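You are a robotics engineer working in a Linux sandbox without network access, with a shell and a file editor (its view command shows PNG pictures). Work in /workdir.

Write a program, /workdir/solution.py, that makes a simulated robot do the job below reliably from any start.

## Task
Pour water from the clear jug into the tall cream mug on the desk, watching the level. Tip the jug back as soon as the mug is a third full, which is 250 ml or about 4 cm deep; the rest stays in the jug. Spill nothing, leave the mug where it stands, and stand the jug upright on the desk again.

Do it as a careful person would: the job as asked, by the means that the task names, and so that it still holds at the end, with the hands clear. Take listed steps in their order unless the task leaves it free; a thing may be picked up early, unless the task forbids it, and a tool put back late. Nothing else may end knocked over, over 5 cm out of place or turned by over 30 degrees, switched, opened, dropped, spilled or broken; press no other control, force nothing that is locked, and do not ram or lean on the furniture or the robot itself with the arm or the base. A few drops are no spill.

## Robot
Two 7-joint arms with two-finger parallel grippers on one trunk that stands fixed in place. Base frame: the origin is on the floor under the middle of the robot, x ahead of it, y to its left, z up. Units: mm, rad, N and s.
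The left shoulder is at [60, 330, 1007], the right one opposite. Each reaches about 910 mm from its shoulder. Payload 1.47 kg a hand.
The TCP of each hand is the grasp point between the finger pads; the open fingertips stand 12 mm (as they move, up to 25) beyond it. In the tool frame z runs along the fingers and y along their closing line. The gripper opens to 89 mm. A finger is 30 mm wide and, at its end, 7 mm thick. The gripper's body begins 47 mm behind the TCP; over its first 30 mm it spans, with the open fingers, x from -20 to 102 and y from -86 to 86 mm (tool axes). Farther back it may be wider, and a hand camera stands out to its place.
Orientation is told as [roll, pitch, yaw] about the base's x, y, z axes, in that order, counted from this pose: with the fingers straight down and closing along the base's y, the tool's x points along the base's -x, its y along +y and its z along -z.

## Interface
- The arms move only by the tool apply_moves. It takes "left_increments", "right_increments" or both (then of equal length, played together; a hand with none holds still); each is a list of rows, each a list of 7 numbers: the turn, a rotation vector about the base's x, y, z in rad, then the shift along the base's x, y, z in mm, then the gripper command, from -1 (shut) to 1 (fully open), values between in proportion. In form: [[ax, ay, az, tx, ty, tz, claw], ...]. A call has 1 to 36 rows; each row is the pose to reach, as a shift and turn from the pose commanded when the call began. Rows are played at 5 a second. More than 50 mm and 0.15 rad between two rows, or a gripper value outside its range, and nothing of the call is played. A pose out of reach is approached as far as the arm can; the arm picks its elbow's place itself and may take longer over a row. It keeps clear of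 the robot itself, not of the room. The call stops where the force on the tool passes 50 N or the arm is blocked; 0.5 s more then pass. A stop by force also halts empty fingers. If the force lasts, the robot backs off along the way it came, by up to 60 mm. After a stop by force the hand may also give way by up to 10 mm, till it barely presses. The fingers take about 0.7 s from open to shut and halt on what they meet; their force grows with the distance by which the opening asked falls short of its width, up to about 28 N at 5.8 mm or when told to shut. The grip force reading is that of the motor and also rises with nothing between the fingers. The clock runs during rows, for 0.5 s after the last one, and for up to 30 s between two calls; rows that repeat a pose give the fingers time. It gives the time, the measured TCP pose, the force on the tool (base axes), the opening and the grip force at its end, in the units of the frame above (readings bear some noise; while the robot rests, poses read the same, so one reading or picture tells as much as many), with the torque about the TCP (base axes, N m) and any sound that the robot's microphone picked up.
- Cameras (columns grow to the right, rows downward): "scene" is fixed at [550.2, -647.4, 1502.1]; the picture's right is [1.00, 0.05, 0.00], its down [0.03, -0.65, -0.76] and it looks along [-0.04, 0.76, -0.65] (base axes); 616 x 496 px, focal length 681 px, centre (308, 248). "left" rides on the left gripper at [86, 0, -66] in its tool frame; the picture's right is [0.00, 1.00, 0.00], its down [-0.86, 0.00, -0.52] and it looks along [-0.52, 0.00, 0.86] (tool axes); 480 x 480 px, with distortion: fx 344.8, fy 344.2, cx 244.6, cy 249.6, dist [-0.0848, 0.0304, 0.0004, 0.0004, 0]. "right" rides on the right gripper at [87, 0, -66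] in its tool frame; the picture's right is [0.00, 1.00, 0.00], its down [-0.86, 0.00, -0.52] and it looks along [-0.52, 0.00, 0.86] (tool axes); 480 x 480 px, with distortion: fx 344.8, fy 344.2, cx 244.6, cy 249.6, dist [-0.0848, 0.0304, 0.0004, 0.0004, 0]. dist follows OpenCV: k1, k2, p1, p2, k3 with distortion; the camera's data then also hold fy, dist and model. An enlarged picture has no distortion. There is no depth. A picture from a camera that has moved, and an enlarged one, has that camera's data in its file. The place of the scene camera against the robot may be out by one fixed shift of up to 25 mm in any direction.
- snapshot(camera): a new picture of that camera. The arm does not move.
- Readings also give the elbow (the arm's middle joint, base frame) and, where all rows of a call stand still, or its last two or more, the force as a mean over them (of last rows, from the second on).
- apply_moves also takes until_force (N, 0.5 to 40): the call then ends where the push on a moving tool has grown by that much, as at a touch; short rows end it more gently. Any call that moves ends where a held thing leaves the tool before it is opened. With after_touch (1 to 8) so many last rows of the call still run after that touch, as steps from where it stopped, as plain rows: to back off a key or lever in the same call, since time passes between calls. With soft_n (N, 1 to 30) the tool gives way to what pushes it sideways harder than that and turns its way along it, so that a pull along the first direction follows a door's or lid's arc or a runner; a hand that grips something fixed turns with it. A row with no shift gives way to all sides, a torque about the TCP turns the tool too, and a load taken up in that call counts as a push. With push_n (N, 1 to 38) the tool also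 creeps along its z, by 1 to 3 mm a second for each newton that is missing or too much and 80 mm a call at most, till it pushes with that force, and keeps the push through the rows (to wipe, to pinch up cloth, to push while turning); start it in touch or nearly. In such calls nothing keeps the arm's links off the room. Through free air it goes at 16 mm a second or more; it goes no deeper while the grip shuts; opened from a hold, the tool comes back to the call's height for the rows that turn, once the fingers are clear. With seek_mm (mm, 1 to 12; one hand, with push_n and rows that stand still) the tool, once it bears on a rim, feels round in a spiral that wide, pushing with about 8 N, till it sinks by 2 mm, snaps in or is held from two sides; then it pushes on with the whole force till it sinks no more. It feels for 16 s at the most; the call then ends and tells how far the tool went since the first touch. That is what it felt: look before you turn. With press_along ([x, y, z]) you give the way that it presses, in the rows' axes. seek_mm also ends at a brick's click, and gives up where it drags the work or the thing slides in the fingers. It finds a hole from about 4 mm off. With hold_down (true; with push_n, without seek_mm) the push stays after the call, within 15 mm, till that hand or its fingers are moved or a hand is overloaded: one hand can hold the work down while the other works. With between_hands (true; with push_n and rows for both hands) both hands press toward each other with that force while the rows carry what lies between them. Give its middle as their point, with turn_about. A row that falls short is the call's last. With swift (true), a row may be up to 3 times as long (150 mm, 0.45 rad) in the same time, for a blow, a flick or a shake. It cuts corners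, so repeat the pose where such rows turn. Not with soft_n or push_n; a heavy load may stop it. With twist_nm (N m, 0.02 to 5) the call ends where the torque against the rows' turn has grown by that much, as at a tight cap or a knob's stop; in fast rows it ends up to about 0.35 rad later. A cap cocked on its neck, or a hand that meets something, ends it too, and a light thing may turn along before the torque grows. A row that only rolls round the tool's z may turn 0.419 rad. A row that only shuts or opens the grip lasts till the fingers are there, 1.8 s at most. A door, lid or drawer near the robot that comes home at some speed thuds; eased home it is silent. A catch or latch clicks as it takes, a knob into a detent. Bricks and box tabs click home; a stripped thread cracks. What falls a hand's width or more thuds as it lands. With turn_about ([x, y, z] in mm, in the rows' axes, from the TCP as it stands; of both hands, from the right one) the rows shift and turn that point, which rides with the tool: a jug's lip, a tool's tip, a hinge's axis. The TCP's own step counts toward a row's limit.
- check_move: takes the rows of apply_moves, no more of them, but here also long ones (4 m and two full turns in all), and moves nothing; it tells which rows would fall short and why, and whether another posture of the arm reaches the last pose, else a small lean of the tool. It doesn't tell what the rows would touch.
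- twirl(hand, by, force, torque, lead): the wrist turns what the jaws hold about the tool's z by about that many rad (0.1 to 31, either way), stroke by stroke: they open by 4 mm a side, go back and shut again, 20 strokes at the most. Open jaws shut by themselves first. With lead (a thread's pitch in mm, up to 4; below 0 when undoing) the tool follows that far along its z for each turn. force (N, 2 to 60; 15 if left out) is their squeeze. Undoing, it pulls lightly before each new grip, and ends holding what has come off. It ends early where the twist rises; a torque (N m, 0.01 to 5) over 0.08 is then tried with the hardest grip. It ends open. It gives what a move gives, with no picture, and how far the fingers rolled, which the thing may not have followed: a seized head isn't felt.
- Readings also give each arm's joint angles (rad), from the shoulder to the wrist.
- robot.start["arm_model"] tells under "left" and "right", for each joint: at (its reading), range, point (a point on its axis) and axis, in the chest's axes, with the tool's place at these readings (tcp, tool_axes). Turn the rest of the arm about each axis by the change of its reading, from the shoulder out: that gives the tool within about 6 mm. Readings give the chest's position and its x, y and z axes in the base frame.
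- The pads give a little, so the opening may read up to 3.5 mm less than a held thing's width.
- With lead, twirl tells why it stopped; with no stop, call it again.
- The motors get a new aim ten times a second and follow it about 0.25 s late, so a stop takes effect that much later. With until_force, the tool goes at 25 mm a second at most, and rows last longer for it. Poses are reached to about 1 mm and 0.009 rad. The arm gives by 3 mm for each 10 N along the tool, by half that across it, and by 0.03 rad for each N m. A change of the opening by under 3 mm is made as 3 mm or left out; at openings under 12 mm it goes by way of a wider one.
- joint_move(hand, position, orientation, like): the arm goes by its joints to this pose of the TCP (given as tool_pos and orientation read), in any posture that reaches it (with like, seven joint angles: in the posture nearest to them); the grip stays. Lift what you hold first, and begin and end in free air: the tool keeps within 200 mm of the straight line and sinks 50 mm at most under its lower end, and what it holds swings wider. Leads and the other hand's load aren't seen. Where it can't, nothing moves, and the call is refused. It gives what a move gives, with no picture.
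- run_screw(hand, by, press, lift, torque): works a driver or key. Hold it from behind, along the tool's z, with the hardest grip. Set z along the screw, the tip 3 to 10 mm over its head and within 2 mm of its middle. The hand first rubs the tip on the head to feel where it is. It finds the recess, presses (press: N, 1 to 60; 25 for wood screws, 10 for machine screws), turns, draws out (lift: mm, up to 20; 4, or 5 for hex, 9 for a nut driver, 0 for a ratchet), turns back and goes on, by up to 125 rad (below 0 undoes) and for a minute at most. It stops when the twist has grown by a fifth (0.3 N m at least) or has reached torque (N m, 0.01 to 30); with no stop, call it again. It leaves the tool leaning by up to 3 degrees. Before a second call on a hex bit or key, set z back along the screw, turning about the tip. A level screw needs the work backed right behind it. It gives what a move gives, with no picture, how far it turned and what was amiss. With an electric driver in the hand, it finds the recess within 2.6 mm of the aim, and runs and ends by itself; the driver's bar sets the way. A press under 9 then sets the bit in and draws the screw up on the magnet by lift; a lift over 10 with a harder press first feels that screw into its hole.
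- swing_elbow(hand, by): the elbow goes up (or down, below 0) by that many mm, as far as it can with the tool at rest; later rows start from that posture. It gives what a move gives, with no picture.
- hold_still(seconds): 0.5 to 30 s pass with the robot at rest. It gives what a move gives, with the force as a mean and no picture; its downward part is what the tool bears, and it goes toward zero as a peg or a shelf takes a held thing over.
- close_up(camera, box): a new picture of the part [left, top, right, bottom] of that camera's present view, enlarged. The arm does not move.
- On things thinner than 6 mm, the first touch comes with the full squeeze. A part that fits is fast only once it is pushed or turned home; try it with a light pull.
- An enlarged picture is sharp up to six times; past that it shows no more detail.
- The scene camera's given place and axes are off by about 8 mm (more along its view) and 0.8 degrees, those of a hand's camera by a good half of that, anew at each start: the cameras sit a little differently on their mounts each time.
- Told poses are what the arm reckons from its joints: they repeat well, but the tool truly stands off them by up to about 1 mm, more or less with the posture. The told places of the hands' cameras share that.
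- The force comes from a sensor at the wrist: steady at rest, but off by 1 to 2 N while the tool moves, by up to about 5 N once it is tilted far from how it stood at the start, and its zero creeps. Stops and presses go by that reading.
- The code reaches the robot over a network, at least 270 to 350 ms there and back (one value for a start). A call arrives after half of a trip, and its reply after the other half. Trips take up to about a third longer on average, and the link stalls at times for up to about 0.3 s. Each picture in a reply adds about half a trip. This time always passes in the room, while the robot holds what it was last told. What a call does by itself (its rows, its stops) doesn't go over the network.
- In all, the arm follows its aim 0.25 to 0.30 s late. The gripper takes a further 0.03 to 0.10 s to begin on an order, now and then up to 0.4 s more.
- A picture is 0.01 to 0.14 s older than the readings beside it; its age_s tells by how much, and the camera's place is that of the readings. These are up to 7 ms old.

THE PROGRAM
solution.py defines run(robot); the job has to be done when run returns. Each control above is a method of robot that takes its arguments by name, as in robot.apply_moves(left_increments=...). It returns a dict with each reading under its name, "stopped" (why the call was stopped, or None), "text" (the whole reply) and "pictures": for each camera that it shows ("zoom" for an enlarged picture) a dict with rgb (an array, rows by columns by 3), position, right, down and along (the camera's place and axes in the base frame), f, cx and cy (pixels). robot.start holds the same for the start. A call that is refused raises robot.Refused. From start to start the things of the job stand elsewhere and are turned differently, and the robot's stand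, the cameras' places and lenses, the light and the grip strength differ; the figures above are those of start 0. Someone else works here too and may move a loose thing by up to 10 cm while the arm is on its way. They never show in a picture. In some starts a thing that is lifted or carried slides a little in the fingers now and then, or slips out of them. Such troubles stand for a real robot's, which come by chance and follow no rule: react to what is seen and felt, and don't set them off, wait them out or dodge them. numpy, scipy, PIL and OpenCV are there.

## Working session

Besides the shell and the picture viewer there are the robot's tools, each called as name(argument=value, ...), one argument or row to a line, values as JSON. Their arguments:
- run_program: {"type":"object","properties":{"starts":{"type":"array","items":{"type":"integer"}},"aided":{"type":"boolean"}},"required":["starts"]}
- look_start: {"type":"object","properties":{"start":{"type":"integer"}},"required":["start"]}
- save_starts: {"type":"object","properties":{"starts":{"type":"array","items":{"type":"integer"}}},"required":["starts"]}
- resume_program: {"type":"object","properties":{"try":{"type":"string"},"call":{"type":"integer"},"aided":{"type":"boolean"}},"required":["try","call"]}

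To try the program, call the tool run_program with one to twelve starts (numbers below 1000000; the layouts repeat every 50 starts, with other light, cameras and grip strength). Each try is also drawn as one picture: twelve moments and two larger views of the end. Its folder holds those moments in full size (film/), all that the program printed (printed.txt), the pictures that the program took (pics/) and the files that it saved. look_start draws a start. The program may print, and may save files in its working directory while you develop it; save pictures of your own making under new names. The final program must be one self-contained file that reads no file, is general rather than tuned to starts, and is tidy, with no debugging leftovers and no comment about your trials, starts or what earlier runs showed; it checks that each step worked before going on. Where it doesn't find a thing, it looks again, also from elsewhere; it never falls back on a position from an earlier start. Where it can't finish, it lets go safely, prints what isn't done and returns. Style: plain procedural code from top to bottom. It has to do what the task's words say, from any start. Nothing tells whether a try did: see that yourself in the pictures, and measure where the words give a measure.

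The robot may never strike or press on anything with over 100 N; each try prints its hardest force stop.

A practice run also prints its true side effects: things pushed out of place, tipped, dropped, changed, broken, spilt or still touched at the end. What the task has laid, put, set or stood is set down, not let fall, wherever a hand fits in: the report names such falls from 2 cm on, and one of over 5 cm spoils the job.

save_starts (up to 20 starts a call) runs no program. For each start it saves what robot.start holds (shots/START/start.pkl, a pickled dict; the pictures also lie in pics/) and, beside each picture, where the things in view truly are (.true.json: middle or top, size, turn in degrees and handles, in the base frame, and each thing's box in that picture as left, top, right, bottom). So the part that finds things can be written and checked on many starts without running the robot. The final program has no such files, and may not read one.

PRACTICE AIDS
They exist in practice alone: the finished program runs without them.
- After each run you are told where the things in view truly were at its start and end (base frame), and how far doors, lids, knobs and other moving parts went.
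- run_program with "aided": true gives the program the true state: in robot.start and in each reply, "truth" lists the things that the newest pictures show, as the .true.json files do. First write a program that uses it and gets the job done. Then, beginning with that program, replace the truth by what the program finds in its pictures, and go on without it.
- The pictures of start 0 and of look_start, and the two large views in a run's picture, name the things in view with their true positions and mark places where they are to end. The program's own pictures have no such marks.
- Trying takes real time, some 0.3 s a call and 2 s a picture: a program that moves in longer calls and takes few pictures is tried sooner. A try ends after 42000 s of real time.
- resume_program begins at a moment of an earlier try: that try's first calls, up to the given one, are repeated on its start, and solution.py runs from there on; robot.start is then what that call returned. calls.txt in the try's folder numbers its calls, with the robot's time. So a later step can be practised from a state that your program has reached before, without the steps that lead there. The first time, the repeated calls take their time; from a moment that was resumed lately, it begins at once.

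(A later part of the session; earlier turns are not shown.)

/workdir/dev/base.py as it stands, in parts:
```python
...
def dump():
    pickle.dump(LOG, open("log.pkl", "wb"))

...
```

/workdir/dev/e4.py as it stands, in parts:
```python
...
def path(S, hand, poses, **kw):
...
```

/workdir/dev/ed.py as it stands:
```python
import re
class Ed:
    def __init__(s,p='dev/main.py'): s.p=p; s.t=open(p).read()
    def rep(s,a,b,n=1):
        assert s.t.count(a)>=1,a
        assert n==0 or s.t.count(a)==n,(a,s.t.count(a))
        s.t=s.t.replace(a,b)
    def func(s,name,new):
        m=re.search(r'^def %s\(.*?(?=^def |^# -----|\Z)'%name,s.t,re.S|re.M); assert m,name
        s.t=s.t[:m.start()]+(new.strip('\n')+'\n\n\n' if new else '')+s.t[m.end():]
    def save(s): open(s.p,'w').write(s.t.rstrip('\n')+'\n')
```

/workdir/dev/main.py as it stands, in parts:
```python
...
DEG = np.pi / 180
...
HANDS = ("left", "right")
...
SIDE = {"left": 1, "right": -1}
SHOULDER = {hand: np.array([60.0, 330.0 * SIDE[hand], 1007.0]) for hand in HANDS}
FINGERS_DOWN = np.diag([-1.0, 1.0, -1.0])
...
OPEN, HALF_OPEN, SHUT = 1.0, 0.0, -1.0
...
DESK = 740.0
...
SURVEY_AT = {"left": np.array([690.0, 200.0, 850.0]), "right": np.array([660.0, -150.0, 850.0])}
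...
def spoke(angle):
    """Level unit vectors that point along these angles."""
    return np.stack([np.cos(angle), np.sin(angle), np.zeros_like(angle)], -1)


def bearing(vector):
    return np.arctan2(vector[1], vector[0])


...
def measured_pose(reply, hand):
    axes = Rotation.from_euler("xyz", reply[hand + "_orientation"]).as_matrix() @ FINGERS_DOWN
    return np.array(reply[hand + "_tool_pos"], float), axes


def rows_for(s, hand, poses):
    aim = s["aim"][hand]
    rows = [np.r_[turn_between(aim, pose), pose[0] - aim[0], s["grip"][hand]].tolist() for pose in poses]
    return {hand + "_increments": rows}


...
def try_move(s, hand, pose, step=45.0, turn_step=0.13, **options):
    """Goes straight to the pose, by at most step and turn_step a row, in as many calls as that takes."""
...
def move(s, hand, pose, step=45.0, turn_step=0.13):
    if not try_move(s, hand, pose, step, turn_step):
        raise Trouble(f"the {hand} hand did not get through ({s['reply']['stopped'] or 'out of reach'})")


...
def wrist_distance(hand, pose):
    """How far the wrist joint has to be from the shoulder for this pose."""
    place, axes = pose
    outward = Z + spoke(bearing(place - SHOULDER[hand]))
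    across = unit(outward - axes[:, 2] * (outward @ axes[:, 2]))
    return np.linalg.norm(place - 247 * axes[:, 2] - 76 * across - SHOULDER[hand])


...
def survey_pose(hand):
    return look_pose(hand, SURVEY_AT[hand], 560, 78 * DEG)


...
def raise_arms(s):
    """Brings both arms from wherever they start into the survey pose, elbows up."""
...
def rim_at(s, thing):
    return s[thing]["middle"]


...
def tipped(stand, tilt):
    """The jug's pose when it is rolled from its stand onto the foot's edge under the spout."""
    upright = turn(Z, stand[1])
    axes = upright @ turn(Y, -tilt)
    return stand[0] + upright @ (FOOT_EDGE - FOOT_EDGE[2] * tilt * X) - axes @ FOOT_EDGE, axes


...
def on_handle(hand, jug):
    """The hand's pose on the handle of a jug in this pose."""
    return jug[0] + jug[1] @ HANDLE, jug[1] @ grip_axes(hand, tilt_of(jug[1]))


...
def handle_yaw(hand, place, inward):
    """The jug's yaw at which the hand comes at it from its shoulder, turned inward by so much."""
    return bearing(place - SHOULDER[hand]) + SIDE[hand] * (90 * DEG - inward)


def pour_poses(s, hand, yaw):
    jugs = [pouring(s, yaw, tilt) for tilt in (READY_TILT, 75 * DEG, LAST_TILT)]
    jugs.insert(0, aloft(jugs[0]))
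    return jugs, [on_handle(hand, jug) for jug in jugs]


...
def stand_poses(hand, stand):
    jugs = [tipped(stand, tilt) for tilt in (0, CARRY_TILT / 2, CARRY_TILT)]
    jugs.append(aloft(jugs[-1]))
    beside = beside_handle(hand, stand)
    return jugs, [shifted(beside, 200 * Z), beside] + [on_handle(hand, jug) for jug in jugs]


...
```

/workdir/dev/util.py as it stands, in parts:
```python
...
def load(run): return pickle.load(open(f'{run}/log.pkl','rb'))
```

run_program(
  starts=[9,13,21,25],
  aided=true,
)

```text
start 9: the program ran to its end; ended at 243 s after 149 calls; force stops 0; side effects: none; picture: runs/018_start9/film.png
truly, at the start (base frame, mm): water jug middle [628.0, -129.0, 845.0], turned -71.0 degrees; mug middle [857.0, 203.0, 808.0], turned -82.0 degrees
truly, at the end (base frame, mm): water jug middle [635.0, -95.0, 845.0], turned 41.0 degrees; mug middle [857.0, 203.0, 808.0], turned -82.0 degrees
truly, parts that move: tablet power button slides from 0 (shut) to 1 (open) mm: -0 at the start, -0 to -0 on the way, -0 at the end; little desk lamp power button slides from 0 (shut) to 3 (open) mm: -0 at the start, -0 to -0 on the way, -0 at the end; audio interface monitor knob turns from 0 (shut) to 270 (open) degrees: 135 at the start, 135 to 135 on the way, 135 at the end; audio interface gain knob turns from 0 (shut) to 270 (open) degrees: 0 at the start, 0 to 0 on the way, 0 at the end; far screen power button slides from 0 (shut) to 2 (open) mm: -0 at the start, -0 to -0 on the way, -0 at the end; audio interface phantom switch turns from 0 (shut) to 50 (open) degrees: -0 at the start, -0 to -0 on the way, -0 at the end
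40 survey   jug err [ 0.9 -2. ] -0.5 mug err [ 0.8 -2. ] corner [528. 550.]
   pinch load 13.3 w 7.1
   pinch load 13.3 w 7.1
   pinch load 13.7 w 7.1
   pinch load 13.4 w 7.1
   pinch load 13.5 w 7.1
   pinch load 13.5 w 7.1
   pinch load 13.7 w 7.1
   pinch load 13.4 w 7.1
137 shift_jug   jug err [-3.  11.4] 0.6 mug err [ 0.8 -2. ] by right to [ 608. -105.] 42
149 look_again   jug err [2.3 1.1] 0.6 mug err [ 1.1 -1.7]
   t 173 tilt -1  d_tilt 0.7 d_yaw -0.3 d_handle [0.8 0.6 0.2] centre [ 1.8  1.2 -0.7]
177 take_handle True  jug err [1.3 0.1] 0.6 mug err [ 1.1 -1.7] left
   ! start 89 None ['left hand out of reach, approached as far as the arm can: row 26 (row 26: joint 5, 7 at its end (1 is at the shoulder); short by 6.0 mm and 0.035 rad)']
   t 184 tilt 45  d_tilt 1.4 d_yaw -4.9 d_handle [ 1.  -0.1 -0.1] centre [ 0.8  2.2 -1.7]
Putting the jug back, since the jug did not tip.
   t 188 tilt 38  d_tilt 1.0 d_yaw -4.5 d_handle [ 1.5  0.  -0.4] centre [ 1.8  2.4 -1.8]
   t 192 tilt 31  d_tilt 1.4 d_yaw -3.4 d_handle [ 1.1  0.5 -0.1] centre [ 1.8  3.  -2. ]
   t 196 tilt 23  d_tilt 0.8 d_yaw -2.7 d_handle [ 1.2  0.5 -0.3] centre [ 1.2  3.5 -1.2]
   t 200 tilt 16  d_tilt 0.9 d_yaw -2.8 d_handle [ 1.   0.9 -0.1] centre [ 1.4  2.7 -1.1]
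   t 204 tilt 9  d_tilt 1.0 d_yaw -1.5 d_handle [1.6 0.9 0. ] centre [ 1.4  2.9 -0.8]
   t 207 tilt 7  d_tilt 1.4 d_yaw -1.9 d_handle [ 1.4  0.3 -0.2] centre [ 1.5  2.7 -1.2]
   t 211 tilt 4  d_tilt 1.3 d_yaw -1.7 d_handle [ 1.   0.2 -0.2] centre [ 1.6  2.2 -1. ]
   t 214 tilt 1  d_tilt 0.7 d_yaw -1.8 d_handle [ 1.7  0.  -0.7] centre [ 0.9  1.9 -0.9]
223 put_back   jug err [-1.7 -2.9] 0.6 mug err [ 1.1 -1.7]
241 look_again   jug err [1.3 1.2] -0.2 mug err [ 0.6 -1.9]
Not done, since neither hand can bring the jug to the mug. The mug holds about 0 of 250 ml.

start 13: the program ran to its end; ended at 800 s after 494 calls; force stops 0; side effects: none; picture: runs/018_start13/film.png
truly, at the start (base frame, mm): water jug middle [630.0, -39.0, 845.0], turned -97.0 degrees; mug middle [822.0, 303.0, 808.0], turned -41.0 degrees
truly, at the end (base frame, mm): water jug middle [640.0, 40.0, 845.0], turned 44.0 degrees; mug middle [822.0, 303.0, 808.0], turned -41.0 degrees
truly, parts that move: little desk lamp power button slides from 0 (shut) to 3 (open) mm: -0 at the start, -0 to -0 on the way, -0 at the end; tablet power button slides from 0 (shut) to 1 (open) mm: -0 at the start, -0 to -0 on the way, -0 at the end; audio interface gain knob turns from 0 (shut) to 270 (open) degrees: 0 at the start, 0 to 0 on the way, 0 at the end; audio interface phantom switch turns from 0 (shut) to 50 (open) degrees: -0 at the start, -0 to -0 on the way, -0 at the end; far screen power button slides from 0 (shut) to 2 (open) mm: -0 at the start, -0 to -0 on the way, -0 at the end
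2 d_yaw -0.5 d_handle [ 1.4  0.9 -1.1] centre [ 1.   1.4 -1.7]
   t 622 tilt 4  d_tilt 0.6 d_yaw 0.3 d_handle [ 1.9  1.1 -1.1] centre [ 0.9  1.2 -1.9]
   t 626 tilt 2  d_tilt 1.3 d_yaw 0.1 d_handle [1.7 1.2 0. ] centre [ 1.5  1.  -1.6]
   t 629 tilt -1  d_tilt 0.7 d_yaw 0.2 d_handle [ 1.5  0.5 -0.7] centre [ 1.2  0.4 -1.6]
   t 632 tilt -3  d_tilt 5.1 d_yaw 0.0 d_handle [ 1.5  1.7 -0.9] centre [ 0.9  1.8 -1.3]
640 put_back   jug err [-1.8 -5. ] 0.6 mug err [ 2.  -1.3]
658 look_again   jug err [1.8 0.9] -0.8 mug err [ 1.9 -1.1]
   t 682 tilt -1  d_tilt 0.9 d_yaw -0.3 d_handle [1.2 1.1 0.5] centre [ 1.   1.6 -0.7]
686 take_handle True  jug err [2.2 0.6] 0.2 mug err [ 1.9 -1.1] left
   ! start 347 None ['left hand out of reach, approached as far as the arm can: row 10 (row 10: joint 1, 7 at its end (1 is at the shoulder); short by 6.0 mm and 0.035 rad)']
   t 689 tilt 9  d_tilt 1.6 d_yaw 0.0 d_handle [1.3 1.2 0.7] centre [ 1.7  0.9 -0.7]
Putting the jug back, since the jug did not tip.
   t 693 tilt 7  d_tilt 1.1 d_yaw -0.1 d_handle [1.3 0.6 0. ] centre [ 0.8  1.  -0.6]
   t 696 tilt 4  d_tilt 1.5 d_yaw -0.2 d_handle [1.8 1.2 0.1] centre [ 1.4  1.7 -0.8]
   t 699 tilt 2  d_tilt 1.2 d_yaw -0.4 d_handle [ 0.6  1.4 -0.4] centre [ 1.1  1.5 -0.9]
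   t 702 tilt -1  d_tilt 0.8 d_yaw -0.8 d_handle [ 1.7  1.3 -0.4] centre [ 1.5  2.5 -1.4]
   t 706 tilt -2  d_tilt 3.4 d_yaw -0.3 d_handle [1.3 0.7 0.5] centre [ 1.3  2.  -1.9]
713 put_back   jug err [-2.5 -3.7] 1.2 mug err [ 1.9 -1.1]
732 look_again   jug err [2.  1.4] 0.1 mug err [ 2.1 -0.9]
   t 756 tilt -0  d_tilt 0.1 d_yaw -0.3 d_handle [ 1.8  2.3 -0.2] centre [ 1.3  3.  -0.4]
760 take_handle True  jug err [2.  0.4] 0.1 mug err [ 2.1 -0.9] left
   ! start 387 None ['left hand out of reach, approached as far as the arm can: row 11 (row 11: joint 1, 7 at its end (1 is at the shoulder); short by 9.0 mm and 0.052 rad)']
   t 764 tilt 12  d_tilt 0.3 d_yaw 0.3 d_handle [ 1.1  1.9 -0.7] centre [ 1.6  1.5 -0.2]
Putting the jug back, since the jug did not tip.
   t 767 tilt 5  d_tilt 0.3 d_yaw -0.2 d_handle [ 1.2  1.7 -0.3] centre [ 0.7  2.4 -0.8]
   t 771 tilt 2  d_tilt -0.2 d_yaw -0.4 d_handle [ 1.2  2.7 -0.8] centre [ 0.9  2.1 -0.8]
   t 774 tilt -0  d_tilt 0.3 d_yaw -0.3 d_handle [1.2 2.8 0.1] centre [ 0.7  2.  -0.3]
781 put_back   jug err [-1.  -2.6] 0.1 mug err [ 2.1 -0.9]
800 look_again   jug err [2.1 1.7] 0.1 mug err [ 1.6 -0.9]
Not done, since the jug could not be brought to the mug. The mug holds about 0 of 250 ml.

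start 21: the program ran to its end; ended at 923 s after 718 calls; force stops 0; side effects: none; picture: runs/018_start21/film.png
truly, at the start (base frame, mm): water jug middle [559.0, -186.0, 845.0], turned -42.0 degrees; mug middle [775.0, 336.0, 808.0], turned 165.0 degrees
truly, at the end (base frame, mm): water jug middle [601.0, -132.0, 845.0], turned 56.0 degrees; mug middle [775.0, 336.0, 808.0], turned 165.0 degrees; far screen middle [962.0, 167.0, 1136.0], turned -74.0 degrees
truly, parts that move: little desk lamp power button slides from 0 (shut) to 3 (open) mm: -0 at the start, -0 to -0 on the way, -0 at the end; tablet power button slides from 0 (shut) to 1 (open) mm: -0 at the start, -0 to -0 on the way, -0 at the end; audio interface monitor knob turns from 0 (shut) to 270 (open) degrees: 135 at the start, 135 to 135 on the way, 135 at the end; far screen power button slides from 0 (shut) to 2 (open) mm: -0 at the start, -0 to -0 on the way, -0 at the end; audio interface gain knob turns from 0 (shut) to 270 (open) degrees: 0 at the start, 0 to 0 on the way, 0 at the end; audio interface phantom switch turns from 0 (shut) to 50 (open) degrees: -0 at the start, -0 to -0 on the way, -0 at the end
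 -2.2 d_handle [ 0.3  0.3 -0. ] centre [ 0.1  1.5 -1.1]
Putting the jug back, since the jug did not tip.
   t 426 tilt 18  d_tilt 0.1 d_yaw -1.1 d_handle [ 1.3 -0.1 -0.9] centre [ 0.9  0.8 -1.7]
   t 429 tilt 11  d_tilt 0.4 d_yaw -1.3 d_handle [ 0.8 -0.3 -0.9] centre [ 0.9  0.2 -0.7]
   t 433 tilt 3  d_tilt 0.5 d_yaw -0.6 d_handle [ 1.4  0.  -0.8] centre [ 0.5  0.5 -1. ]
   t 436 tilt 1  d_tilt -0.1 d_yaw -0.6 d_handle [ 1. -1. -1.] centre [ 1.4 -0.5 -0.5]
   t 439 tilt -1  d_tilt 1.1 d_yaw -0.1 d_handle [ 0.9 -0.4 -1.1] centre [ 1.  -0.3 -1.6]
446 put_back   jug err [-1.1 -1.2] 0.3 mug err [-0.5 -0.1]
465 look_again   jug err [1. 1.] 0.0 mug err [-0.6 -0.2]
   pinch load 13.4 w 7.1
   pinch load 13.5 w 7.1
   pinch load 13.3 w 7.1
   pinch load 13.4 w 7.1
   pinch load 13.4 w 7.1
   pinch load 13.2 w 7.1
   pinch load 13.2 w 7.1
   pinch load 13.3 w 7.1
546 shift_jug   jug err [ 7.6 -7.6] 2.1 mug err [-0.6 -0.2] by right to [ 570. -161.] 56
557 look_again   jug err [1.2 1.5] -0.1 mug err [-0.6  0.1]
   pinch load 13.4 w 7.1
   pinch load 13.5 w 7.1
   pinch load 13.4 w 7.1
   pinch load 13.1 w 7.1
   pinch load 13.3 w 7.1
   pinch load 13.3 w 7.1
   pinch load 13.5 w 7.1
   pinch load 13.5 w 7.1
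632 shift_jug   jug err [10.2 -7.3] 1.1 mug err [-0.6  0.1] by right to [ 570. -161.] 56
643 look_again   jug err [0.6 1.3] -0.6 mug err [-0.6 -0.1]
   pinch load 13.4 w 7.1
   pinch load 13.4 w 7.1
   pinch load 13.4 w 7.1
   pinch load 13.7 w 7.1
   pinch load 13.4 w 7.1
   pinch load 13.5 w 7.1
   pinch load 13.5 w 7.1
   pinch load 13.5 w 7.1
718 shift_jug   jug err [ 9.2 -8.3] 1.1 mug err [-0.6 -0.1] by right to [ 570. -161.] 56
729 look_again   jug err [1.1 1.1] -0.4 mug err [-0.5 -0.2]
   pinch load 13.3 w 7.1
   pinch load 13.2 w 7.1
   pinch load 13.2 w 7.1
   pinch load 13.3 w 7.1
   pinch load 13.3 w 7.1
   pinch load 13.4 w 7.1
   pinch load 13.3 w 7.1
   pinch load 13.1 w 7.1
809 shift_jug   jug err [ 8.6 -7.6] 2.1 mug err [-0.5 -0.2] by right to [ 570. -161.] 56
820 look_again   jug err [1.7 1.3] 0.2 mug err [-0.6 -0.1]
   pinch load 13.5 w 7.1
   pinch load 13.3 w 7.1
   pinch load 13.6 w 7.1
   pinch load 13.3 w 7.1
   pinch load 13.2 w 7.1
   pinch load 13.2 w 7.1
   pinch load 13.3 w 7.1
   pinch load 13.4 w 7.1
912 shift_jug   jug err [ 8.8 -7. ] 1.5 mug err [-0.6 -0.1] by right to [ 595. -161.] 57
923 look_again   jug err [1.4 1.1] 0.1 mug err [-0.5  0. ]
Not done, since the jug could not be brought to the mug. The mug holds about 0 of 250 ml.

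start 25: the program ran to its end; ended at 286 s after 167 calls; force stops 0; side effects: none; picture: runs/018_start25/film.png
truly, at the start (base frame, mm): water jug middle [742.0, -148.0, 845.0], turned 97.0 degrees; mug middle [841.0, 256.0, 808.0], turned -146.0 degrees
truly, at the end (base frame, mm): water jug middle [713.0, -104.0, 845.0], turned 67.0 degrees; mug middle [841.0, 256.0, 808.0], turned -146.0 degrees
truly, parts that move: tablet power button slides from 0 (shut) to 1 (open) mm: -0 at the start, -0 to -0 on the way, -0 at the end; little desk lamp power button slides from 0 (shut) to 3 (open) mm: -0 at the start, -0 to -0 on the way, -0 at the end; audio interface gain knob turns from 0 (shut) to 270 (open) degrees: 0 at the start, 0 to 0 on the way, 0 at the end; audio interface phantom switch turns from 0 (shut) to 50 (open) degrees: -0 at the start, -0 to -0 on the way, -0 at the end; audio interface monitor knob turns from 0 (shut) to 270 (open) degrees: 135 at the start, 135 to 135 on the way, 135 at the end; far screen power button slides from 0 (shut) to 2 (open) mm: -0 at the start, -0 to -0 on the way, -0 at the end
39 survey   jug err [-0.9  0.8] 0.4 mug err [-2.  -0.4] corner [584. 612.]
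   pinch load 13.3 w 9.1
   pinch load 13.2 w 9.1
   pinch load 13.1 w 9.1
   pinch load 13.1 w 9.1
   pinch load 13.2 w 8.8
   pinch load 13.1 w 8.8
   pinch load 13.0 w 8.8
   pinch load 13.0 w 8.8
123 shift_jug   jug err [ 3.4 -7.6] -2.9 mug err [-2.  -0.4] by right lean to [ 714. -143.] 64
135 look_again   jug err [0.2 1.1] -0.0 mug err [-1.8 -0.5]
   t 158 tilt -0  d_tilt 0.4 d_yaw 0.1 d_handle [ 1.3  0.3 -0.3] centre [ 1.2 -0.1 -0.8]
162 take_handle True  jug err [0.2 0.1] -0.0 mug err [-1.8 -0.5] left
   t 170 tilt 48  d_tilt 1.3 d_yaw -4.0 d_handle [ 1.3 -0.6 -1.3] centre [ 1.2  0.5 -1.7]
   t 172 tilt 48  d_tilt 1.1 d_yaw -3.9 d_handle [ 1.9 -0.8 -1.6] centre [ 1.7  0.3 -1.7]
   t 177 tilt 48  d_tilt 1.2 d_yaw -3.9 d_handle [ 0.5 -0.2 -0.9] centre [ 0.6 -0.  -1.5]
   t 184 tilt 48  d_tilt 1.1 d_yaw -4.8 d_handle [-0.1  4.6 -0.8] centre [-1.   6.9 -1.7]
   t 189 tilt 48  d_tilt 1.1 d_yaw -5.3 d_handle [ 0.3  5.3 -0.6] centre [ 0.7  6.9 -1.4]
   t 196 tilt 54  d_tilt 0.4 d_yaw -5.3 d_handle [ 1.5  4.5 -1.6] centre [ 1.5  6.6 -2.2]
slide True [-20.8  -7.6   1.3] 0.9303448
   t 200 tilt 54  d_tilt 1.2 d_yaw -5.5 d_handle [ 0.2  4.5 -1.1] centre [ 0.2  7.5 -1.8]
load 1360 watch (True, array([-20.6,  -7.4,   0.9]), None) dist 499 elev 58 ['every row is in reach']
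203 pour   jug tilt 55 mug err [-3.5 -2.3]
267 put_back   jug err [ 8.2 -5.9] -0.0 mug err [-3.5 -2.3]
285 look_again   jug err [-0.6  0.8] -0.5 mug err [-2.1 -0.3]
Done: the mug holds about 250 ml and the jug stands on the desk.
```

```bash
cd /workdir && python3 - <<'E'
import sys; sys.path.insert(0,'dev')
import pickle, numpy as np, glob
from util import load
from main import *
np.set_printoptions(precision=2,suppress=True,linewidth=200)
st=pickle.load(open(sorted(glob.glob('shots/*/start.pkl'))[0],'rb'))
for h in HANDS:
    m=st['arm_model'][h]
    for k in m: print(h,k,np.array(m[k]).round(2).tolist())
for run in ('018_start9','018_start13','018_start21','018_start25','015_start9','015_start21'):
    L=load('runs/'+run); print(run); n=0; prev=None
    for t,r in L:
        if 'left_joint angles' in r and not r.get('pictures'):
            q=np.array(r['left_joint angles'])
            if prev is None or np.abs(q-prev).max()>0.15:
                pose=measured_pose(r,'left')
                if 'take_handle' in t or n>0: n+=1
                if n<11 and (n>0 or 'survey' in t and int(t[:3])<3): print(' ',t,pose[0].round(),'z',pose[1][:,2],'q',q,r['left_elbow'])
            prev=q
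E
```

```text
left at [0.71, -0.18, -0.03, 1.75, -0.01, 1.57, -2.46]
left range [[-3.05, 3.05], [-2.02, 2.06], [-3.05, 3.05], [-0.05, 3.16], [-3.05, 3.05], [-1.66, 3.11], [-3.05, 3.05]]
left point [[60.0, 330.0, 0.0], [60.0, 330.0, 0.0], [20.1, 364.3, 288.2], [60.2, 331.7, 297.7], [326.3, 115.9, 374.9], [326.3, 115.9, 374.9], [385.4, 68.0, 277.9]]
left axis [[0.0, 0.0, -1.0], [0.65, 0.76, 0.0], [0.14, -0.12, -0.98], [0.63, 0.78, -0.0], [-0.78, 0.63, 0.0], [0.63, 0.78, 0.0], [-0.0, -0.0, 1.0]]Traceback (most recent call last):
  File "<stdin>", line 9, in <module>
numpy._core._exceptions._UFuncOutputCastingError: Cannot cast ufunc 'multiply' output from dtype('float64') to dtype('bool') with casting rule 'same_kind'
```

```bash
cd /workdir && cat > dev/jq.py <<'E'
import sys; sys.path.insert(0,'dev')
import numpy as np
from util import load
from main import *
np.set_printoptions(precision=2,suppress=True,linewidth=200)
hand=sys.argv[1]; N=int(sys.argv[2])
for run in sys.argv[3:]:
    L=load('runs/'+run); print(run); n=0; prev=None
    for t,r in L:
        if hand+'_joint angles' in r and not r.get('pictures'):
            q=np.array(r[hand+'_joint angles'])
            if prev is None or np.abs(q-prev).max()>0.15:
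                pose=measured_pose(r,hand)
                if 'take_handle' in t or n>0: n+=1
                if n<N and (n>0 or 'survey' in t and int(t[:3])<3): print(' ',t[:9],pose[0].round(),'z',pose[1][:,2],'q',q,np.round(r[hand+'_elbow']))
                prev=q
E
python3 dev/jq.py left 9 018_start9 018_start13 018_start21 018_start25 015_start9 015_start21; python3 - <<'E'
import pickle,glob
st=pickle.load(open(sorted(glob.glob('/workdir/shots/*/start.pkl'))[0],'rb'))
for h in ('left','right'): print(st['arm_model'][h])
E
```

```text
018_start9
  000_surve [ 559.  227. 1292.] z [ 0.67 -0.14 -0.73] q [ 0.21 -0.33 -0.    1.78 -0.    0.94  0.  ] [  16.  340. 1301.]
  076_take_ [ 648.    8. 1082.] z [ 0.66 -0.75 -0.09] q [ 0.02  0.19  0.42  1.97  2.35  0.59 -2.52] [ 162.  307. 1286.]
  077_take_ [ 648.    7. 1011.] z [ 0.66 -0.75 -0.09] q [-0.03  0.31  0.45  2.02  2.45  0.7  -2.71] [ 195.  311. 1272.]
  078_take_ [648.   8. 882.] z [ 0.66 -0.75 -0.09] q [-0.01  0.6   0.4   2.02  2.51  0.9  -2.96] [ 265.  311. 1222.]
  081_take_ [694. -45. 875.] z [ 0.66 -0.75 -0.09] q [ 0.11  0.77  0.38  1.74  2.53  0.78 -2.96] [ 295.  284. 1184.]
  088_start [ 588. -138.  952.] z [ 0.65 -0.76 -0.01] q [ 1.66  0.89 -1.1   1.99  3.06  0.99 -3.06] [  85.   84. 1173.]
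  094_put_b [ 625. -106.  937.] z [ 0.67 -0.75 -0.01] q [ 1.49  0.88 -1.01  1.97  3.01  1.05 -2.85] [ 123.   91. 1173.]
  100_put_b [660. -74. 916.] z [ 0.67 -0.74 -0.05] q [ 1.32  0.88 -0.93  1.91  2.92  1.07 -2.6 ] [ 161.  101. 1169.]
  106_put_b [681. -55. 895.] z [ 0.67 -0.74 -0.07] q [ 1.21  0.91 -0.86  1.86  2.87  1.1  -2.43] [ 187.  108. 1160.]
018_start13
  000_surve [ 559.  227. 1291.] z [ 0.67 -0.14 -0.73] q [ 0.19 -0.33  0.01  1.78  0.01  0.94 -0.01] [  16.  338. 1301.]
  171_take_ [ 626.  129. 1082.] z [ 0.76 -0.65 -0.08] q [ 0.94 -0.06 -0.72  2.24  2.33  0.68 -2.49] [ 101.  332. 1302.]
  172_take_ [ 625.  130. 1012.] z [ 0.76 -0.65 -0.08] q [ 0.9   0.1  -0.72  2.31  2.44  0.9  -2.57] [ 130.  298. 1294.]
  173_take_ [626. 129. 882.] z [ 0.76 -0.65 -0.09] q [ 0.82  0.5  -0.66  2.34  2.62  1.28 -2.63] [ 204.  222. 1244.]
  176_take_ [678.  84. 876.] z [ 0.75 -0.65 -0.09] q [ 0.81  0.65 -0.59  2.1   2.71  1.18 -2.57] [ 227.  197. 1214.]
  183_start [590. -20. 951.] z [ 0.75 -0.66 -0.01] q [ 1.73  0.8  -1.23  2.28  3.06  1.1  -3.06] [  74.  102. 1198.]
  189_put_b [622.  18. 936.] z [ 0.76 -0.65 -0.01] q [ 1.53  0.79 -1.13  2.25  3.    1.18 -2.85] [ 117.  109. 1198.]
  195_put_b [652.  53. 913.] z [ 0.77 -0.64 -0.04] q [ 1.33  0.8  -1.04  2.2   2.92  1.22 -2.6 ] [ 157.  119. 1193.]
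  201_put_b [670.  74. 891.] z [ 0.76 -0.64 -0.07] q [ 1.2   0.83 -0.97  2.15  2.86  1.26 -2.44] [ 186.  126. 1184.]
018_start21
  000_surve [ 558.  228. 1291.] z [ 0.67 -0.14 -0.73] q [ 0.18 -0.33  0.02  1.78  0.01  0.94 -0.01] [  14.  337. 1301.]
  074_take_ [ 622.  -52. 1083.] z [ 0.58 -0.81 -0.09] q [ 0.72  0.2  -0.24  1.95  2.34  0.67 -2.4 ] [ 149.  267. 1284.]
  076_take_ [622. -51. 883.] z [ 0.58 -0.81 -0.09] q [ 0.67  0.58 -0.22  2.02  2.59  1.06 -2.7 ] [ 228.  213. 1224.]
  079_take_ [ 662. -109.  876.] z [ 0.58 -0.81 -0.09] q [ 0.69  0.75 -0.2   1.73  2.63  0.93 -2.66] [ 249.  185. 1186.]
  086_start [ 544. -194.  952.] z [ 0.58 -0.82 -0.02] q [ 1.75  0.92 -1.1   1.96  3.06  0.97 -3.05] [  61.   79. 1167.]
  092_put_b [ 587. -164.  938.] z [ 0.59 -0.81 -0.01] q [ 1.58  0.9  -1.02  1.93  3.01  1.04 -2.85] [ 102.   82. 1166.]
  098_put_b [ 626. -136.  918.] z [ 0.6  -0.8  -0.04] q [ 1.41  0.91 -0.93  1.87  2.93  1.06 -2.6 ] [ 141.   89. 1162.]
  104_put_b [ 658. -112.  887.] z [ 0.59 -0.8  -0.08] q [ 1.25  0.95 -0.84  1.79  2.85  1.09 -2.35] [ 179.   97. 1150.]
  111_put_b [620. -54. 883.] z [ 0.59 -0.81 -0.08] q [ 1.28  0.81 -0.87  2.06  2.78  1.24 -2.4 ] [ 167.  116. 1184.]
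018_start25
  000_surve [ 559.  228. 1292.] z [ 0.67 -0.14 -0.73] q [ 0.19 -0.33  0.01  1.78  0.01  0.94 -0.01] [  15.  338. 1301.]
  074_take_ [ 688.   -9. 1082.] z [ 0.92 -0.39 -0.09] q [-2.   -0.62  2.34  1.97  0.   -0.76  0.49] [ 177.  163. 1224.]
  075_take_ [ 689.   -8. 1011.] z [ 0.92 -0.39 -0.09] q [-2.02 -0.8   2.37  1.96  0.07 -0.9   0.55] [ 197.  134. 1184.]
  076_take_ [689.  -9. 883.] z [ 0.92 -0.39 -0.09] q [-2.09 -1.14  2.46  1.83  0.24 -1.06  0.59] [ 230.  101. 1092.]
  079_take_ [752. -36. 876.] z [ 0.92 -0.39 -0.09] q [-2.21 -1.29  2.46  1.48  0.24 -0.88  0.58] [ 261.  115. 1050.]
  086_start [ 692. -178.  951.] z [ 0.92 -0.39 -0.01] q [-1.77 -1.48  1.98  1.4   0.58 -0.53 -0.04] [ 164.   51. 1013.]
  091_start [ 692. -178. 1115.] z [ 0.92 -0.39 -0.  ] q [-1.75 -1.1   1.98  1.45  0.26 -0.41 -0.06] [ 156.   73. 1122.]
  093_start [ 742.  131. 1116.] z [ 1.   -0.02 -0.  ] q [-1.85 -0.88  1.91  1.96  0.23 -0.64 -0.14] [ 174.  116. 1180.]
  095_start [ 792.  440. 1114.] z [ 0.94  0.35 -0.  ] q [-2.41 -0.91  1.95  1.84  0.09 -0.64 -0.03] [ 274.  205. 1172.]
015_start9
  000_surve [ 559.  228. 1290.] z [ 0.67 -0.14 -0.73] q [ 0.2  -0.33 -0.    1.79  0.    0.93  0.  ] [  15.  339. 1301.]
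  063_take_ [ 647.    4. 1080.] z [ 0.62 -0.76 -0.17] q [-0.02  0.2   0.48  1.93  2.18  0.51 -2.28] [ 164.  308. 1285.]
  064_take_ [ 646.    5. 1009.] z [ 0.62 -0.76 -0.17] q [-0.07  0.31  0.51  1.98  2.31  0.59 -2.52] [ 195.  313. 1272.]
  065_take_ [646.   5. 879.] z [ 0.62 -0.76 -0.17] q [-0.04  0.59  0.44  1.99  2.43  0.77 -2.81] [ 263.  314. 1224.]
  068_take_ [689. -49. 867.] z [ 0.62 -0.76 -0.17] q [ 0.1   0.77  0.41  1.7   2.44  0.66 -2.81] [ 296.  285. 1183.]
  075_start [ 574. -147.  942.] z [ 0.72 -0.68 -0.13] q [ 1.8   0.98 -1.2   1.95  3.06  0.73 -2.93] [  50.   72. 1155.]
  077_start [ 576. -144.  970.] z [ 0.72 -0.68 -0.13] q [ 1.87  1.07 -1.33  1.95  2.98  0.72 -2.71] [  31.   63. 1135.]
  080_start [ 577. -145. 1109.] z [ 0.72 -0.68 -0.13] q [ 1.95  0.9  -1.5   1.85  2.6   0.56 -2.49] [  24.   96. 1188.]
  082_start [ 756.  382. 1109.] z [ 0.78  0.62 -0.13] q [ 0.9   1.03 -1.2   1.27  2.51 -0.45 -2.22] [ 260.  156. 1142.]
015_start21
  000_surve [ 559.  227. 1291.] z [ 0.67 -0.14 -0.73] q [ 0.18 -0.33  0.02  1.78  0.01  0.94 -0.  ] [  15.  337. 1301.]
  181_take_ [ 618.  -88. 1080.] z [ 0.51 -0.85 -0.17] q [ 0.67  0.26 -0.12  1.84  2.16  0.59 -2.16] [ 163.  257. 1277.]
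  182_take_ [ 619.  -88. 1010.] z [ 0.5  -0.85 -0.16] q [ 0.65  0.35 -0.12  1.89  2.3   0.7  -2.33] [ 184.  244. 1264.]
  183_take_ [618. -88. 880.] z [ 0.51 -0.85 -0.17] q [ 0.62  0.61 -0.12  1.91  2.47  0.91 -2.55] [ 234.  213. 1218.]
  186_take_ [ 653. -148.  868.] z [ 0.51 -0.85 -0.17] q [ 0.67  0.79 -0.11  1.61  2.49  0.79 -2.5 ] [ 256.  182. 1175.]
  193_start [ 528. -226.  945.] z [ 0.62 -0.78 -0.13] q [ 1.8   0.92 -1.09  1.84  3.04  0.7  -2.98] [  50.   78. 1164.]
  195_start [ 527. -226.  970.] z [ 0.61 -0.78 -0.13] q [ 1.89  1.01 -1.23  1.84  2.98  0.69 -2.79] [  27.   69. 1147.]
  198_start [ 528. -227. 1109.] z [ 0.61 -0.78 -0.13] q [ 1.97  0.9  -1.43  1.74  2.6   0.55 -2.48] [  16.   94. 1184.]
  200_start [ 629.  376. 1109.] z [ 0.63  0.76 -0.13] q [ 1.29  1.02 -1.42  1.68  2.54 -0.58 -2.12] [ 181.  101. 1154.]
{'at': [0.71, -0.18029, -0.02775, 1.75179, -0.00628, 1.56975, -2.45865], 'range': [[-3.05433, 3.05433], [-2.02458, 2.05949], [-3.05433, 3.05433], [-0.05236, 3.15905], [-3.05433, 3.05433], [-1.65806, 3.10669], [-3.05433, 3.05433]], 'point': [[60.0, 330.0, 0.0], [60.0, 330.0, 0.0], [20.1, 364.3, 288.2], [60.2, 331.7, 297.7], [326.3, 115.9, 374.9], [326.3, 115.9, 374.9], [385.4, 68.0, 277.9]], 'axis': [[0.0, 0.0, -1.0], [0.6518, 0.7584, 0.0], [0.136, -0.1169, -0.9838], [0.6309, 0.7759, -0.005], [-0.7759, 0.6309, 0.0007], [0.6309, 0.7759, 0.0014], [-0.0011, -0.0008, 1.0]], 'slides': [False, False, False, False, False, False, False], 'tcp': [385.5, 68.2, 128.1], 'tool_axes': [[-1.0, -0.0002, -0.0011], [-0.0002, 1.0, 0.0008], [0.0011, 0.0008, -1.0]]}
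{'at': [1.18264, -0.69639, -0.47351, 2.12232, -0.29688, 1.65492, -2.36265], 'range': [[-3.05433, 3.05433], [-2.02458, 2.05949], [-3.05433, 3.05433], [-0.05236, 3.15905], [-3.05433, 3.05433], [-1.65806, 3.10669], [-3.05433, 3.05433]], 'point': [[60.0, -330.0, 0.0], [60.0, -330.0, 0.0], [-11.2, -504.0, 224.8], [24.6, -479.9, 254.7], [278.3, -259.8, 357.4], [278.3, -259.8, 357.4], [332.1, -206.2, 260.5]], 'axis': [[0.0, 0.0, 1.0], [-0.9256, 0.3785, 0.0], [-0.2428, -0.5938, 0.7671], [-0.6914, 0.6606, 0.2925], [0.7068, 0.7024, 0.0843], [-0.7049, 0.7093, 0.0011], [-0.0005, 0.001, -1.0]], 'slides': [False, False, False, False, False, False, False], 'tcp': [332.0, -206.0, 110.7], 'tool_axes': [[-1.0, -0.0033, 0.0005], [-0.0033, 1.0, 0.001], [-0.0005, 0.001, -1.0]]}
```

```bash
cd /workdir && cat > /tmp/e.py <<'E'
import sys; sys.path.insert(0,'dev')
from ed import Ed
e=Ed()
e.rep('''ELBOW_UP = [0.0, 0.4, 0.0, 1.5, 0.0, 1.0, 0.0]
''','''WRIST_BENT_DOWN = [0.0, 0.4, 0.0, 1.5, 0.0, 1.0, 0.0]    # postures with the elbow up and no joint near its end
WRIST_BENT_UP = [0.6, 0.5, 0.0, 2.0, 0.0, -0.9, 0.0]
''')
e.rep('''def set_grip(s, hand, grip):''','''def swing(s, hand, pose, posture):
    """Goes by the joints to a pose high over the desk, in about this posture, if the robot finds a way."""
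    with warnings.catch_warnings():
        warnings.simplefilter("ignore")
        angles = Rotation.from_matrix(pose[1] @ FINGERS_DOWN).as_euler("xyz")
    try:
        s["reply"] = s["robot"].joint_move(hand=hand, position=pose[0].tolist(), orientation=angles.tolist(), like=posture)
    except s["robot"].Refused:
        return
    s["aim"][hand] = measured_pose(s["reply"], hand) if s["reply"]["stopped"] else pose


def set_grip(s, hand, grip):''')
e.func('park','''
def park(s, hand):
    swing(s, hand, survey_pose(hand), WRIST_BENT_DOWN)
    s["grip"][hand] = OPEN
    move(s, hand, survey_pose(hand))
''')
e.func('raise_arms','')
e.rep('''    raise_arms(s)
''','''    for hand in HANDS:
        swing(s, hand, survey_pose(hand), WRIST_BENT_DOWN)
    for hand in HANDS:
        park(s, hand)
''')
e.save()
E
python3 /tmp/e.py
cat > dev/x3.py <<'E'
import re, pickle
def run(robot):
    s = {"robot": robot, "reply": robot.start, "aim": {hand: measured_pose(robot.start, hand) for hand in HANDS}, "grip": {hand: OPEN for hand in HANDS}}
    for hand in HANDS: swing(s, hand, survey_pose(hand), WRIST_BENT_DOWN)
    for hand in HANDS: park(s, hand)
    hand = "left" if robot.start["left_tool_pos"][0] > 385 and robot.start["left_tool_pos"][0] < 385.4 else "right"
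    k = SIDE[hand]; out = []
    def check(poses):
        t = robot.check_move(**rows_for(s, hand, poses))["text"]
        return None if "every row is in reach" in t else t
    for x, y, inward in product((565, 700), (-330, -200, -70, 60, 250), (-35, -10, 15, 50)):
        place = np.array([x, k * y, DESK]); stand = place, handle_yaw(hand, place, inward * DEG)
        hands = stand_poses(hand, stand)[1]
        d = [wrist_distance(hand, p) for p in hands]
        if min(d) < 290 or max(d) > 640: continue
        t0 = s["reply"]["time"]
        swing(s, hand, hands[0], WRIST_BENT_UP)
        ok = s["aim"][hand] is hands[0]
        q = np.array(s["reply"][hand + "_joint angles"]); dt = s["reply"]["time"] - t0
        seq = hands[1:3] + [on_handle(hand, tipped(stand, t * DEG)) for t in (12, 24, 36, 48)] + hands[-1:]
        res = {"stand": check(seq)}
        for mx, my, inw in ((560, 100, 0), (600, 330, 0), (720, 160, -10), (850, 220, -50), (790, 330, -55), (640, 0, -15), (700, -200, 0)):
            s["mug"] = {"middle": np.array([mx, k * my, 875.])}
            yaw = handle_yaw(hand, rim_at(s, "mug"), inw * DEG)
            ph = pour_poses(s, hand, yaw)[1]
            res[mx, my] = check(seq + ph + ph[::-1] + seq[::-1]) if ok and not res["stand"] else "x"
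        print(hand, x, y, inward, "d %.0f %.0f" % (min(d), max(d)), ok, "%.0fs" % dt, q.round(1), "".join("." if v is None else "X" for v in res.values()))
        out.append((x, y, inward, res))
        park(s, hand)
    pickle.dump(out, open("res.pkl", "wb"))
E
cat dev/main.py dev/x3.py > solution.py
```

```text
(no output)
```

run_program(
  starts=[0,2],
  aided=true,
)

```text
start 0: the program ran to its end; ended at 219 s after 234 calls; force stops 0; side effects: none; picture: runs/019_start0/film.png
truly, at the start (base frame, mm): water jug middle [693.0, -190.0, 845.0], turned 74.0 degrees; mug middle [691.0, -10.0, 808.0], turned 167.0 degrees
truly, at the end (base frame, mm): water jug middle [693.0, -190.0, 845.0], turned 74.0 degrees; mug middle [691.0, -10.0, 808.0], turned 167.0 degrees
left 565 -330 -10 d 498 612 True 3s [ 0.2  0.9  1.   1.7  0.4 -0.8 -0.9] ........
left 565 -200 -35 d 395 568 False 0s [ 0.2 -0.3  0.   1.8  0.   0.9 -0. ] .XXXXXXX
left 565 -200 -10 d 399 516 True 4s [ 1.7  1.2 -1.6  2.2 -0.4 -1.1  1.5] ........
left 565 -200 15 d 471 559 True 3s [ 0.7  0.7 -0.6  1.6 -0.9 -1.1  1. ] ........
left 565 -70 -35 d 310 485 True 3s [-0.8 -1.3  1.3  2.6 -0.5 -0.4  1.6] ........
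left 565 -70 -10 d 313 432 True 4s [ 1.7  1.1 -1.7  2.5 -0.4 -1.2  1.4] ........
left 565 -70 15 d 389 480 True 4s [ 2.2 -1.3 -1.4  2.3  0.4 -0.4 -1.5] ....XX.X
left 565 -70 50 d 437 602 True 3s [-0.7  1.2  1.5  1.6  0.3  0.7 -1.5] ....XX..
left 565 60 15 d 320 418 True 3s [ 1.8 -1.3 -1.3  2.5  0.5 -0.4 -1.6] ....XX.X
left 565 60 50 d 369 540 True 3s [-1.1  0.9  1.4  1.8  0.8  0.8 -1.9] ....X...
left 565 250 50 d 314 488 True 3s [ 1.5 -1.1 -1.5  2.1  0.5  0.7 -1.7] ....X..X
left 700 -200 -10 d 497 612 True 3s [-0.   0.8  1.   1.7  0.4 -0.8 -0.9] ........
left 700 -70 -35 d 417 589 True 4s [ 0.2  0.7  0.9  1.8  0.9 -1.4 -0.9] XXXXXXXX
left 700 -70 -10 d 422 538 True 3s [-0.5  1.   1.4  2.1  0.4 -1.  -1.2] ........
left 700 -70 15 d 492 580 True 3s [ 0.6  0.8 -0.7  1.5 -0.8 -1.1  1.1] ........
left 700 60 -35 d 359 532 True 3s [-1.3 -1.3  1.4  2.4 -0.3 -0.4  1.5] ........
left 700 60 -10 d 362 480 True 4s [ 1.4  1.2 -1.7  2.3 -0.4 -1.1  1.4] ........
left 700 60 15 d 435 525 True 4s [ 0.7  0.9 -1.1  1.8 -0.7 -1.4  1.2] ........
left 700 250 -35 d 311 486 True 3s [-1.4 -1.2  1.3  2.6 -0.2 -0.4  1.4] ........
left 700 250 -10 d 313 433 True 4s [ 1.9 -1.1 -1.4  2.5  0.4 -1.2 -1.2] ....XX.X
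left 700 250 15 d 389 481 True 3s [ 1.6 -1.2 -1.5  2.3  0.1 -0.4 -1.2] ....XX.X
left 700 250 50 d 437 602 True 3s [ 2.  -1.  -1.9  1.5  0.7  0.8 -1.8] ....XX.X

start 2: the program ran to its end; ended at 226 s after 234 calls; force stops 0; side effects: none; picture: runs/019_start2/film.png
truly, at the start (base frame, mm): water jug middle [632.0, -227.0, 845.0], turned 83.0 degrees; mug middle [557.0, 84.0, 808.0], turned -87.0 degrees
truly, at the end (base frame, mm): water jug middle [632.0, -227.0, 845.0], turned 83.0 degrees; mug middle [557.0, 84.0, 808.0], turned -87.0 degrees; far screen middle [962.0, 167.0, 1136.0], turned -74.0 degrees
truly, parts that move: tablet power button slides from 0 (shut) to 1 (open) mm: -0 at the start, -0 to -0 on the way, -0 at the end; audio interface monitor knob turns from 0 (shut) to 270 (open) degrees: 135 at the start, 135 to 135 on the way, 135 at the end
right 565 -330 -10 d 498 612 True 3s [ 1.6  1.2 -1.5  1.7 -0.4 -0.8  1.5] ........
right 565 -200 -35 d 395 568 False 0s [ 0.3 -0.4  0.   1.8  0.   0.9 -0. ] .XXXXXXX
right 565 -200 -10 d 399 516 True 4s [ 1.7  1.2 -1.6  2.1 -0.4 -1.1  1.5] ........
right 565 -200 15 d 471 559 True 3s [ 0.7  0.7 -0.6  1.6 -0.9 -1.1  0.9] ........
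right 565 -70 -35 d 310 485 True 3s [-0.8 -1.3  1.3  2.6 -0.5 -0.4  1.7] ........
right 565 -70 -10 d 313 432 True 4s [ 1.7  1.1 -1.7  2.5 -0.4 -1.2  1.4] ........
right 565 -70 15 d 389 480 True 3s [ 2.2 -1.3 -1.4  2.3  0.4 -0.4 -1.5] ....XX.X
right 565 -70 50 d 437 602 True 3s [-0.7  1.2  1.5  1.6  0.3  0.7 -1.5] ....XX..
right 565 60 15 d 320 418 True 3s [ 1.8 -1.3 -1.3  2.5  0.5 -0.5 -1.6] ....X..X
right 565 60 50 d 369 540 True 3s [ 2.  -1.  -1.7  1.8  0.6  0.7 -1.7] ....X..X
right 565 250 50 d 314 488 True 3s [ 1.5 -1.1 -1.5  2.1  0.6  0.7 -1.7] ....X..X
right 700 -200 -10 d 497 612 True 3s [-0.   0.8  1.   1.7  0.4 -0.8 -0.9] ........
right 700 -70 -35 d 417 589 True 4s [ 0.2  0.7  0.9  1.8  0.9 -1.4 -0.9] XXXXXXXX
right 700 -70 -10 d 422 538 True 3s [-0.5  1.   1.4  2.1  0.4 -1.  -1.2] ........
right 700 -70 15 d 492 580 True 3s [ 0.5  0.8 -0.6  1.5 -0.8 -1.1  1.1] ........
right 700 60 -35 d 359 532 True 3s [-1.3 -1.3  1.4  2.4 -0.3 -0.4  1.5] ........
right 700 60 -10 d 362 480 True 4s [ 1.4  1.2 -1.7  2.3 -0.4 -1.1  1.4] ........
right 700 60 15 d 435 525 True 4s [ 0.7  0.9 -1.2  1.8 -0.7 -1.4  1.2] ........
right 700 250 -35 d 311 486 True 3s [-1.4 -1.2  1.3  2.6 -0.2 -0.4  1.4] ........
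right 700 250 -10 d 313 433 True 4s [ 1.9 -1.1 -1.4  2.5  0.4 -1.2 -1.2] ....XX.X
right 700 250 15 d 389 481 True 3s [ 1.6 -1.2 -1.5  2.3  0.1 -0.4 -1.2] ....XX.X
right 700 250 50 d 437 602 True 3s [-0.9  0.7  0.8  1.5  1.2  1.  -1.9] ....X...
```

```bash
cd /workdir && cat > dev/x3.py <<'E'
import re, pickle
def level_pose(hand):
    ahead = spoke(bearing(SURVEY_AT[hand] - SHOULDER[hand]))
    return SHOULDER[hand] + 610 * ahead + 90 * Z, np.column_stack([Z, np.cross(ahead, Z), ahead])

def run(robot):
    s = {"robot": robot, "reply": robot.start, "aim": {hand: measured_pose(robot.start, hand) for hand in HANDS}, "grip": {hand: OPEN for hand in HANDS}}
    for hand in HANDS: swing(s, hand, survey_pose(hand), WRIST_BENT_DOWN)
    for hand in HANDS: park(s, hand)
    hand = "left" if robot.start["left_tool_pos"][0] > 385 and robot.start["left_tool_pos"][0] < 385.4 else "right"
    k = SIDE[hand]; out = []
    def check(poses):
        t = robot.check_move(**rows_for(s, hand, poses))["text"]
        return None if "every row is in reach" in t else t
    for x, y, inward in product((565, 700), (-330, -200, -70, 60, 250), (-35, -10, 15, 50)):
        place = np.array([x, k * y, DESK]); stand = place, handle_yaw(hand, place, inward * DEG)
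        hands = stand_poses(hand, stand)[1]
        d = [wrist_distance(hand, p) for p in hands]
        if min(d) < 290 or max(d) > 640: continue
        pre = check([level_pose(hand)] + hands)
        try_move(s, hand, level_pose(hand)); q0 = np.array(s["reply"][hand + "_joint angles"])
        ok = try_move(s, hand, hands[0])
        q = np.array(s["reply"][hand + "_joint angles"])
        seq = hands[1:3] + [on_handle(hand, tipped(stand, t * DEG)) for t in (12, 24, 36, 48)] + hands[-1:]
        res = {"pre": pre, "stand": check(seq)}
        for mx, my, inw in ((560, 100, 0), (600, 330, 0), (720, 160, -10), (850, 220, -50), (790, 330, -55), (640, 0, -15), (700, -200, 0)):
            s["mug"] = {"middle": np.array([mx, k * my, 875.])}
            yaw = handle_yaw(hand, rim_at(s, "mug"), inw * DEG)
            ph = pour_poses(s, hand, yaw)[1]
            res[mx, my] = check(seq + ph + ph[::-1] + seq[::-1]) if ok and not res["stand"] else "x"
        park(s, hand)
        print(hand[0], x, y, inward, "d %.0f %.0f" % (min(d), max(d)), ok, q0[[2, 4]].round(1), q.round(1), "".join("." if v is None else "X" for v in res.values()), np.round(s["reply"][hand + "_joint angles"], 1)[[2, 4]])
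        out.append((x, y, inward, res))
    pickle.dump(out, open("res.pkl", "wb"))
E
cat dev/main.py dev/x3.py > solution.py; python3 - <<'E'
import pickle
for x,y,i,res in pickle.load(open('/workdir/runs/019_start0/res.pkl','rb')):
    for k,v in res.items():
        if v and v!='x' and (x,y) in ((700,-70),(565,-70)): print(x,y,i,k,v[:420].replace('\n',' | '))
E
```

```text
565 -70 15 (850, 220) left hand would fall short: row 11, 12, 13 (row 11: joint 1 at its end (1 is at the shoulder); short by 68.0 mm and 0.419 rad; another posture of the arm reaches the last pose)
565 -70 15 (790, 330) left hand would fall short: row 11, 12 (row 11: joint 1, 6 at its end (1 is at the shoulder); short by 21.0 mm and 0.105 rad; another posture of the arm reaches the last pose)
565 -70 15 (700, -200) left hand would fall short: row 10, 11, 12, 13 (row 10: joint 1 at its end (1 is at the shoulder); short by 15.0 mm and 0.105 rad; another posture of the arm reaches the last pose)
565 -70 50 (850, 220) left hand would fall short: row 11, 12, 13 (row 11: the arm is stretched; short by 36.0 mm and 0.227 rad; another posture of the arm reaches the last pose)
565 -70 50 (790, 330) left hand would fall short: row 20, 21, 22 (row 20: the arm is stretched; short by 21.0 mm and 0.087 rad; another posture of the arm reaches the last pose)
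700 -70 -35 stand left hand would fall short: row 6, 7 (row 6: the arm is stretched; short by 26.0 mm and 0.122 rad; another posture of the arm reaches the last pose)
```

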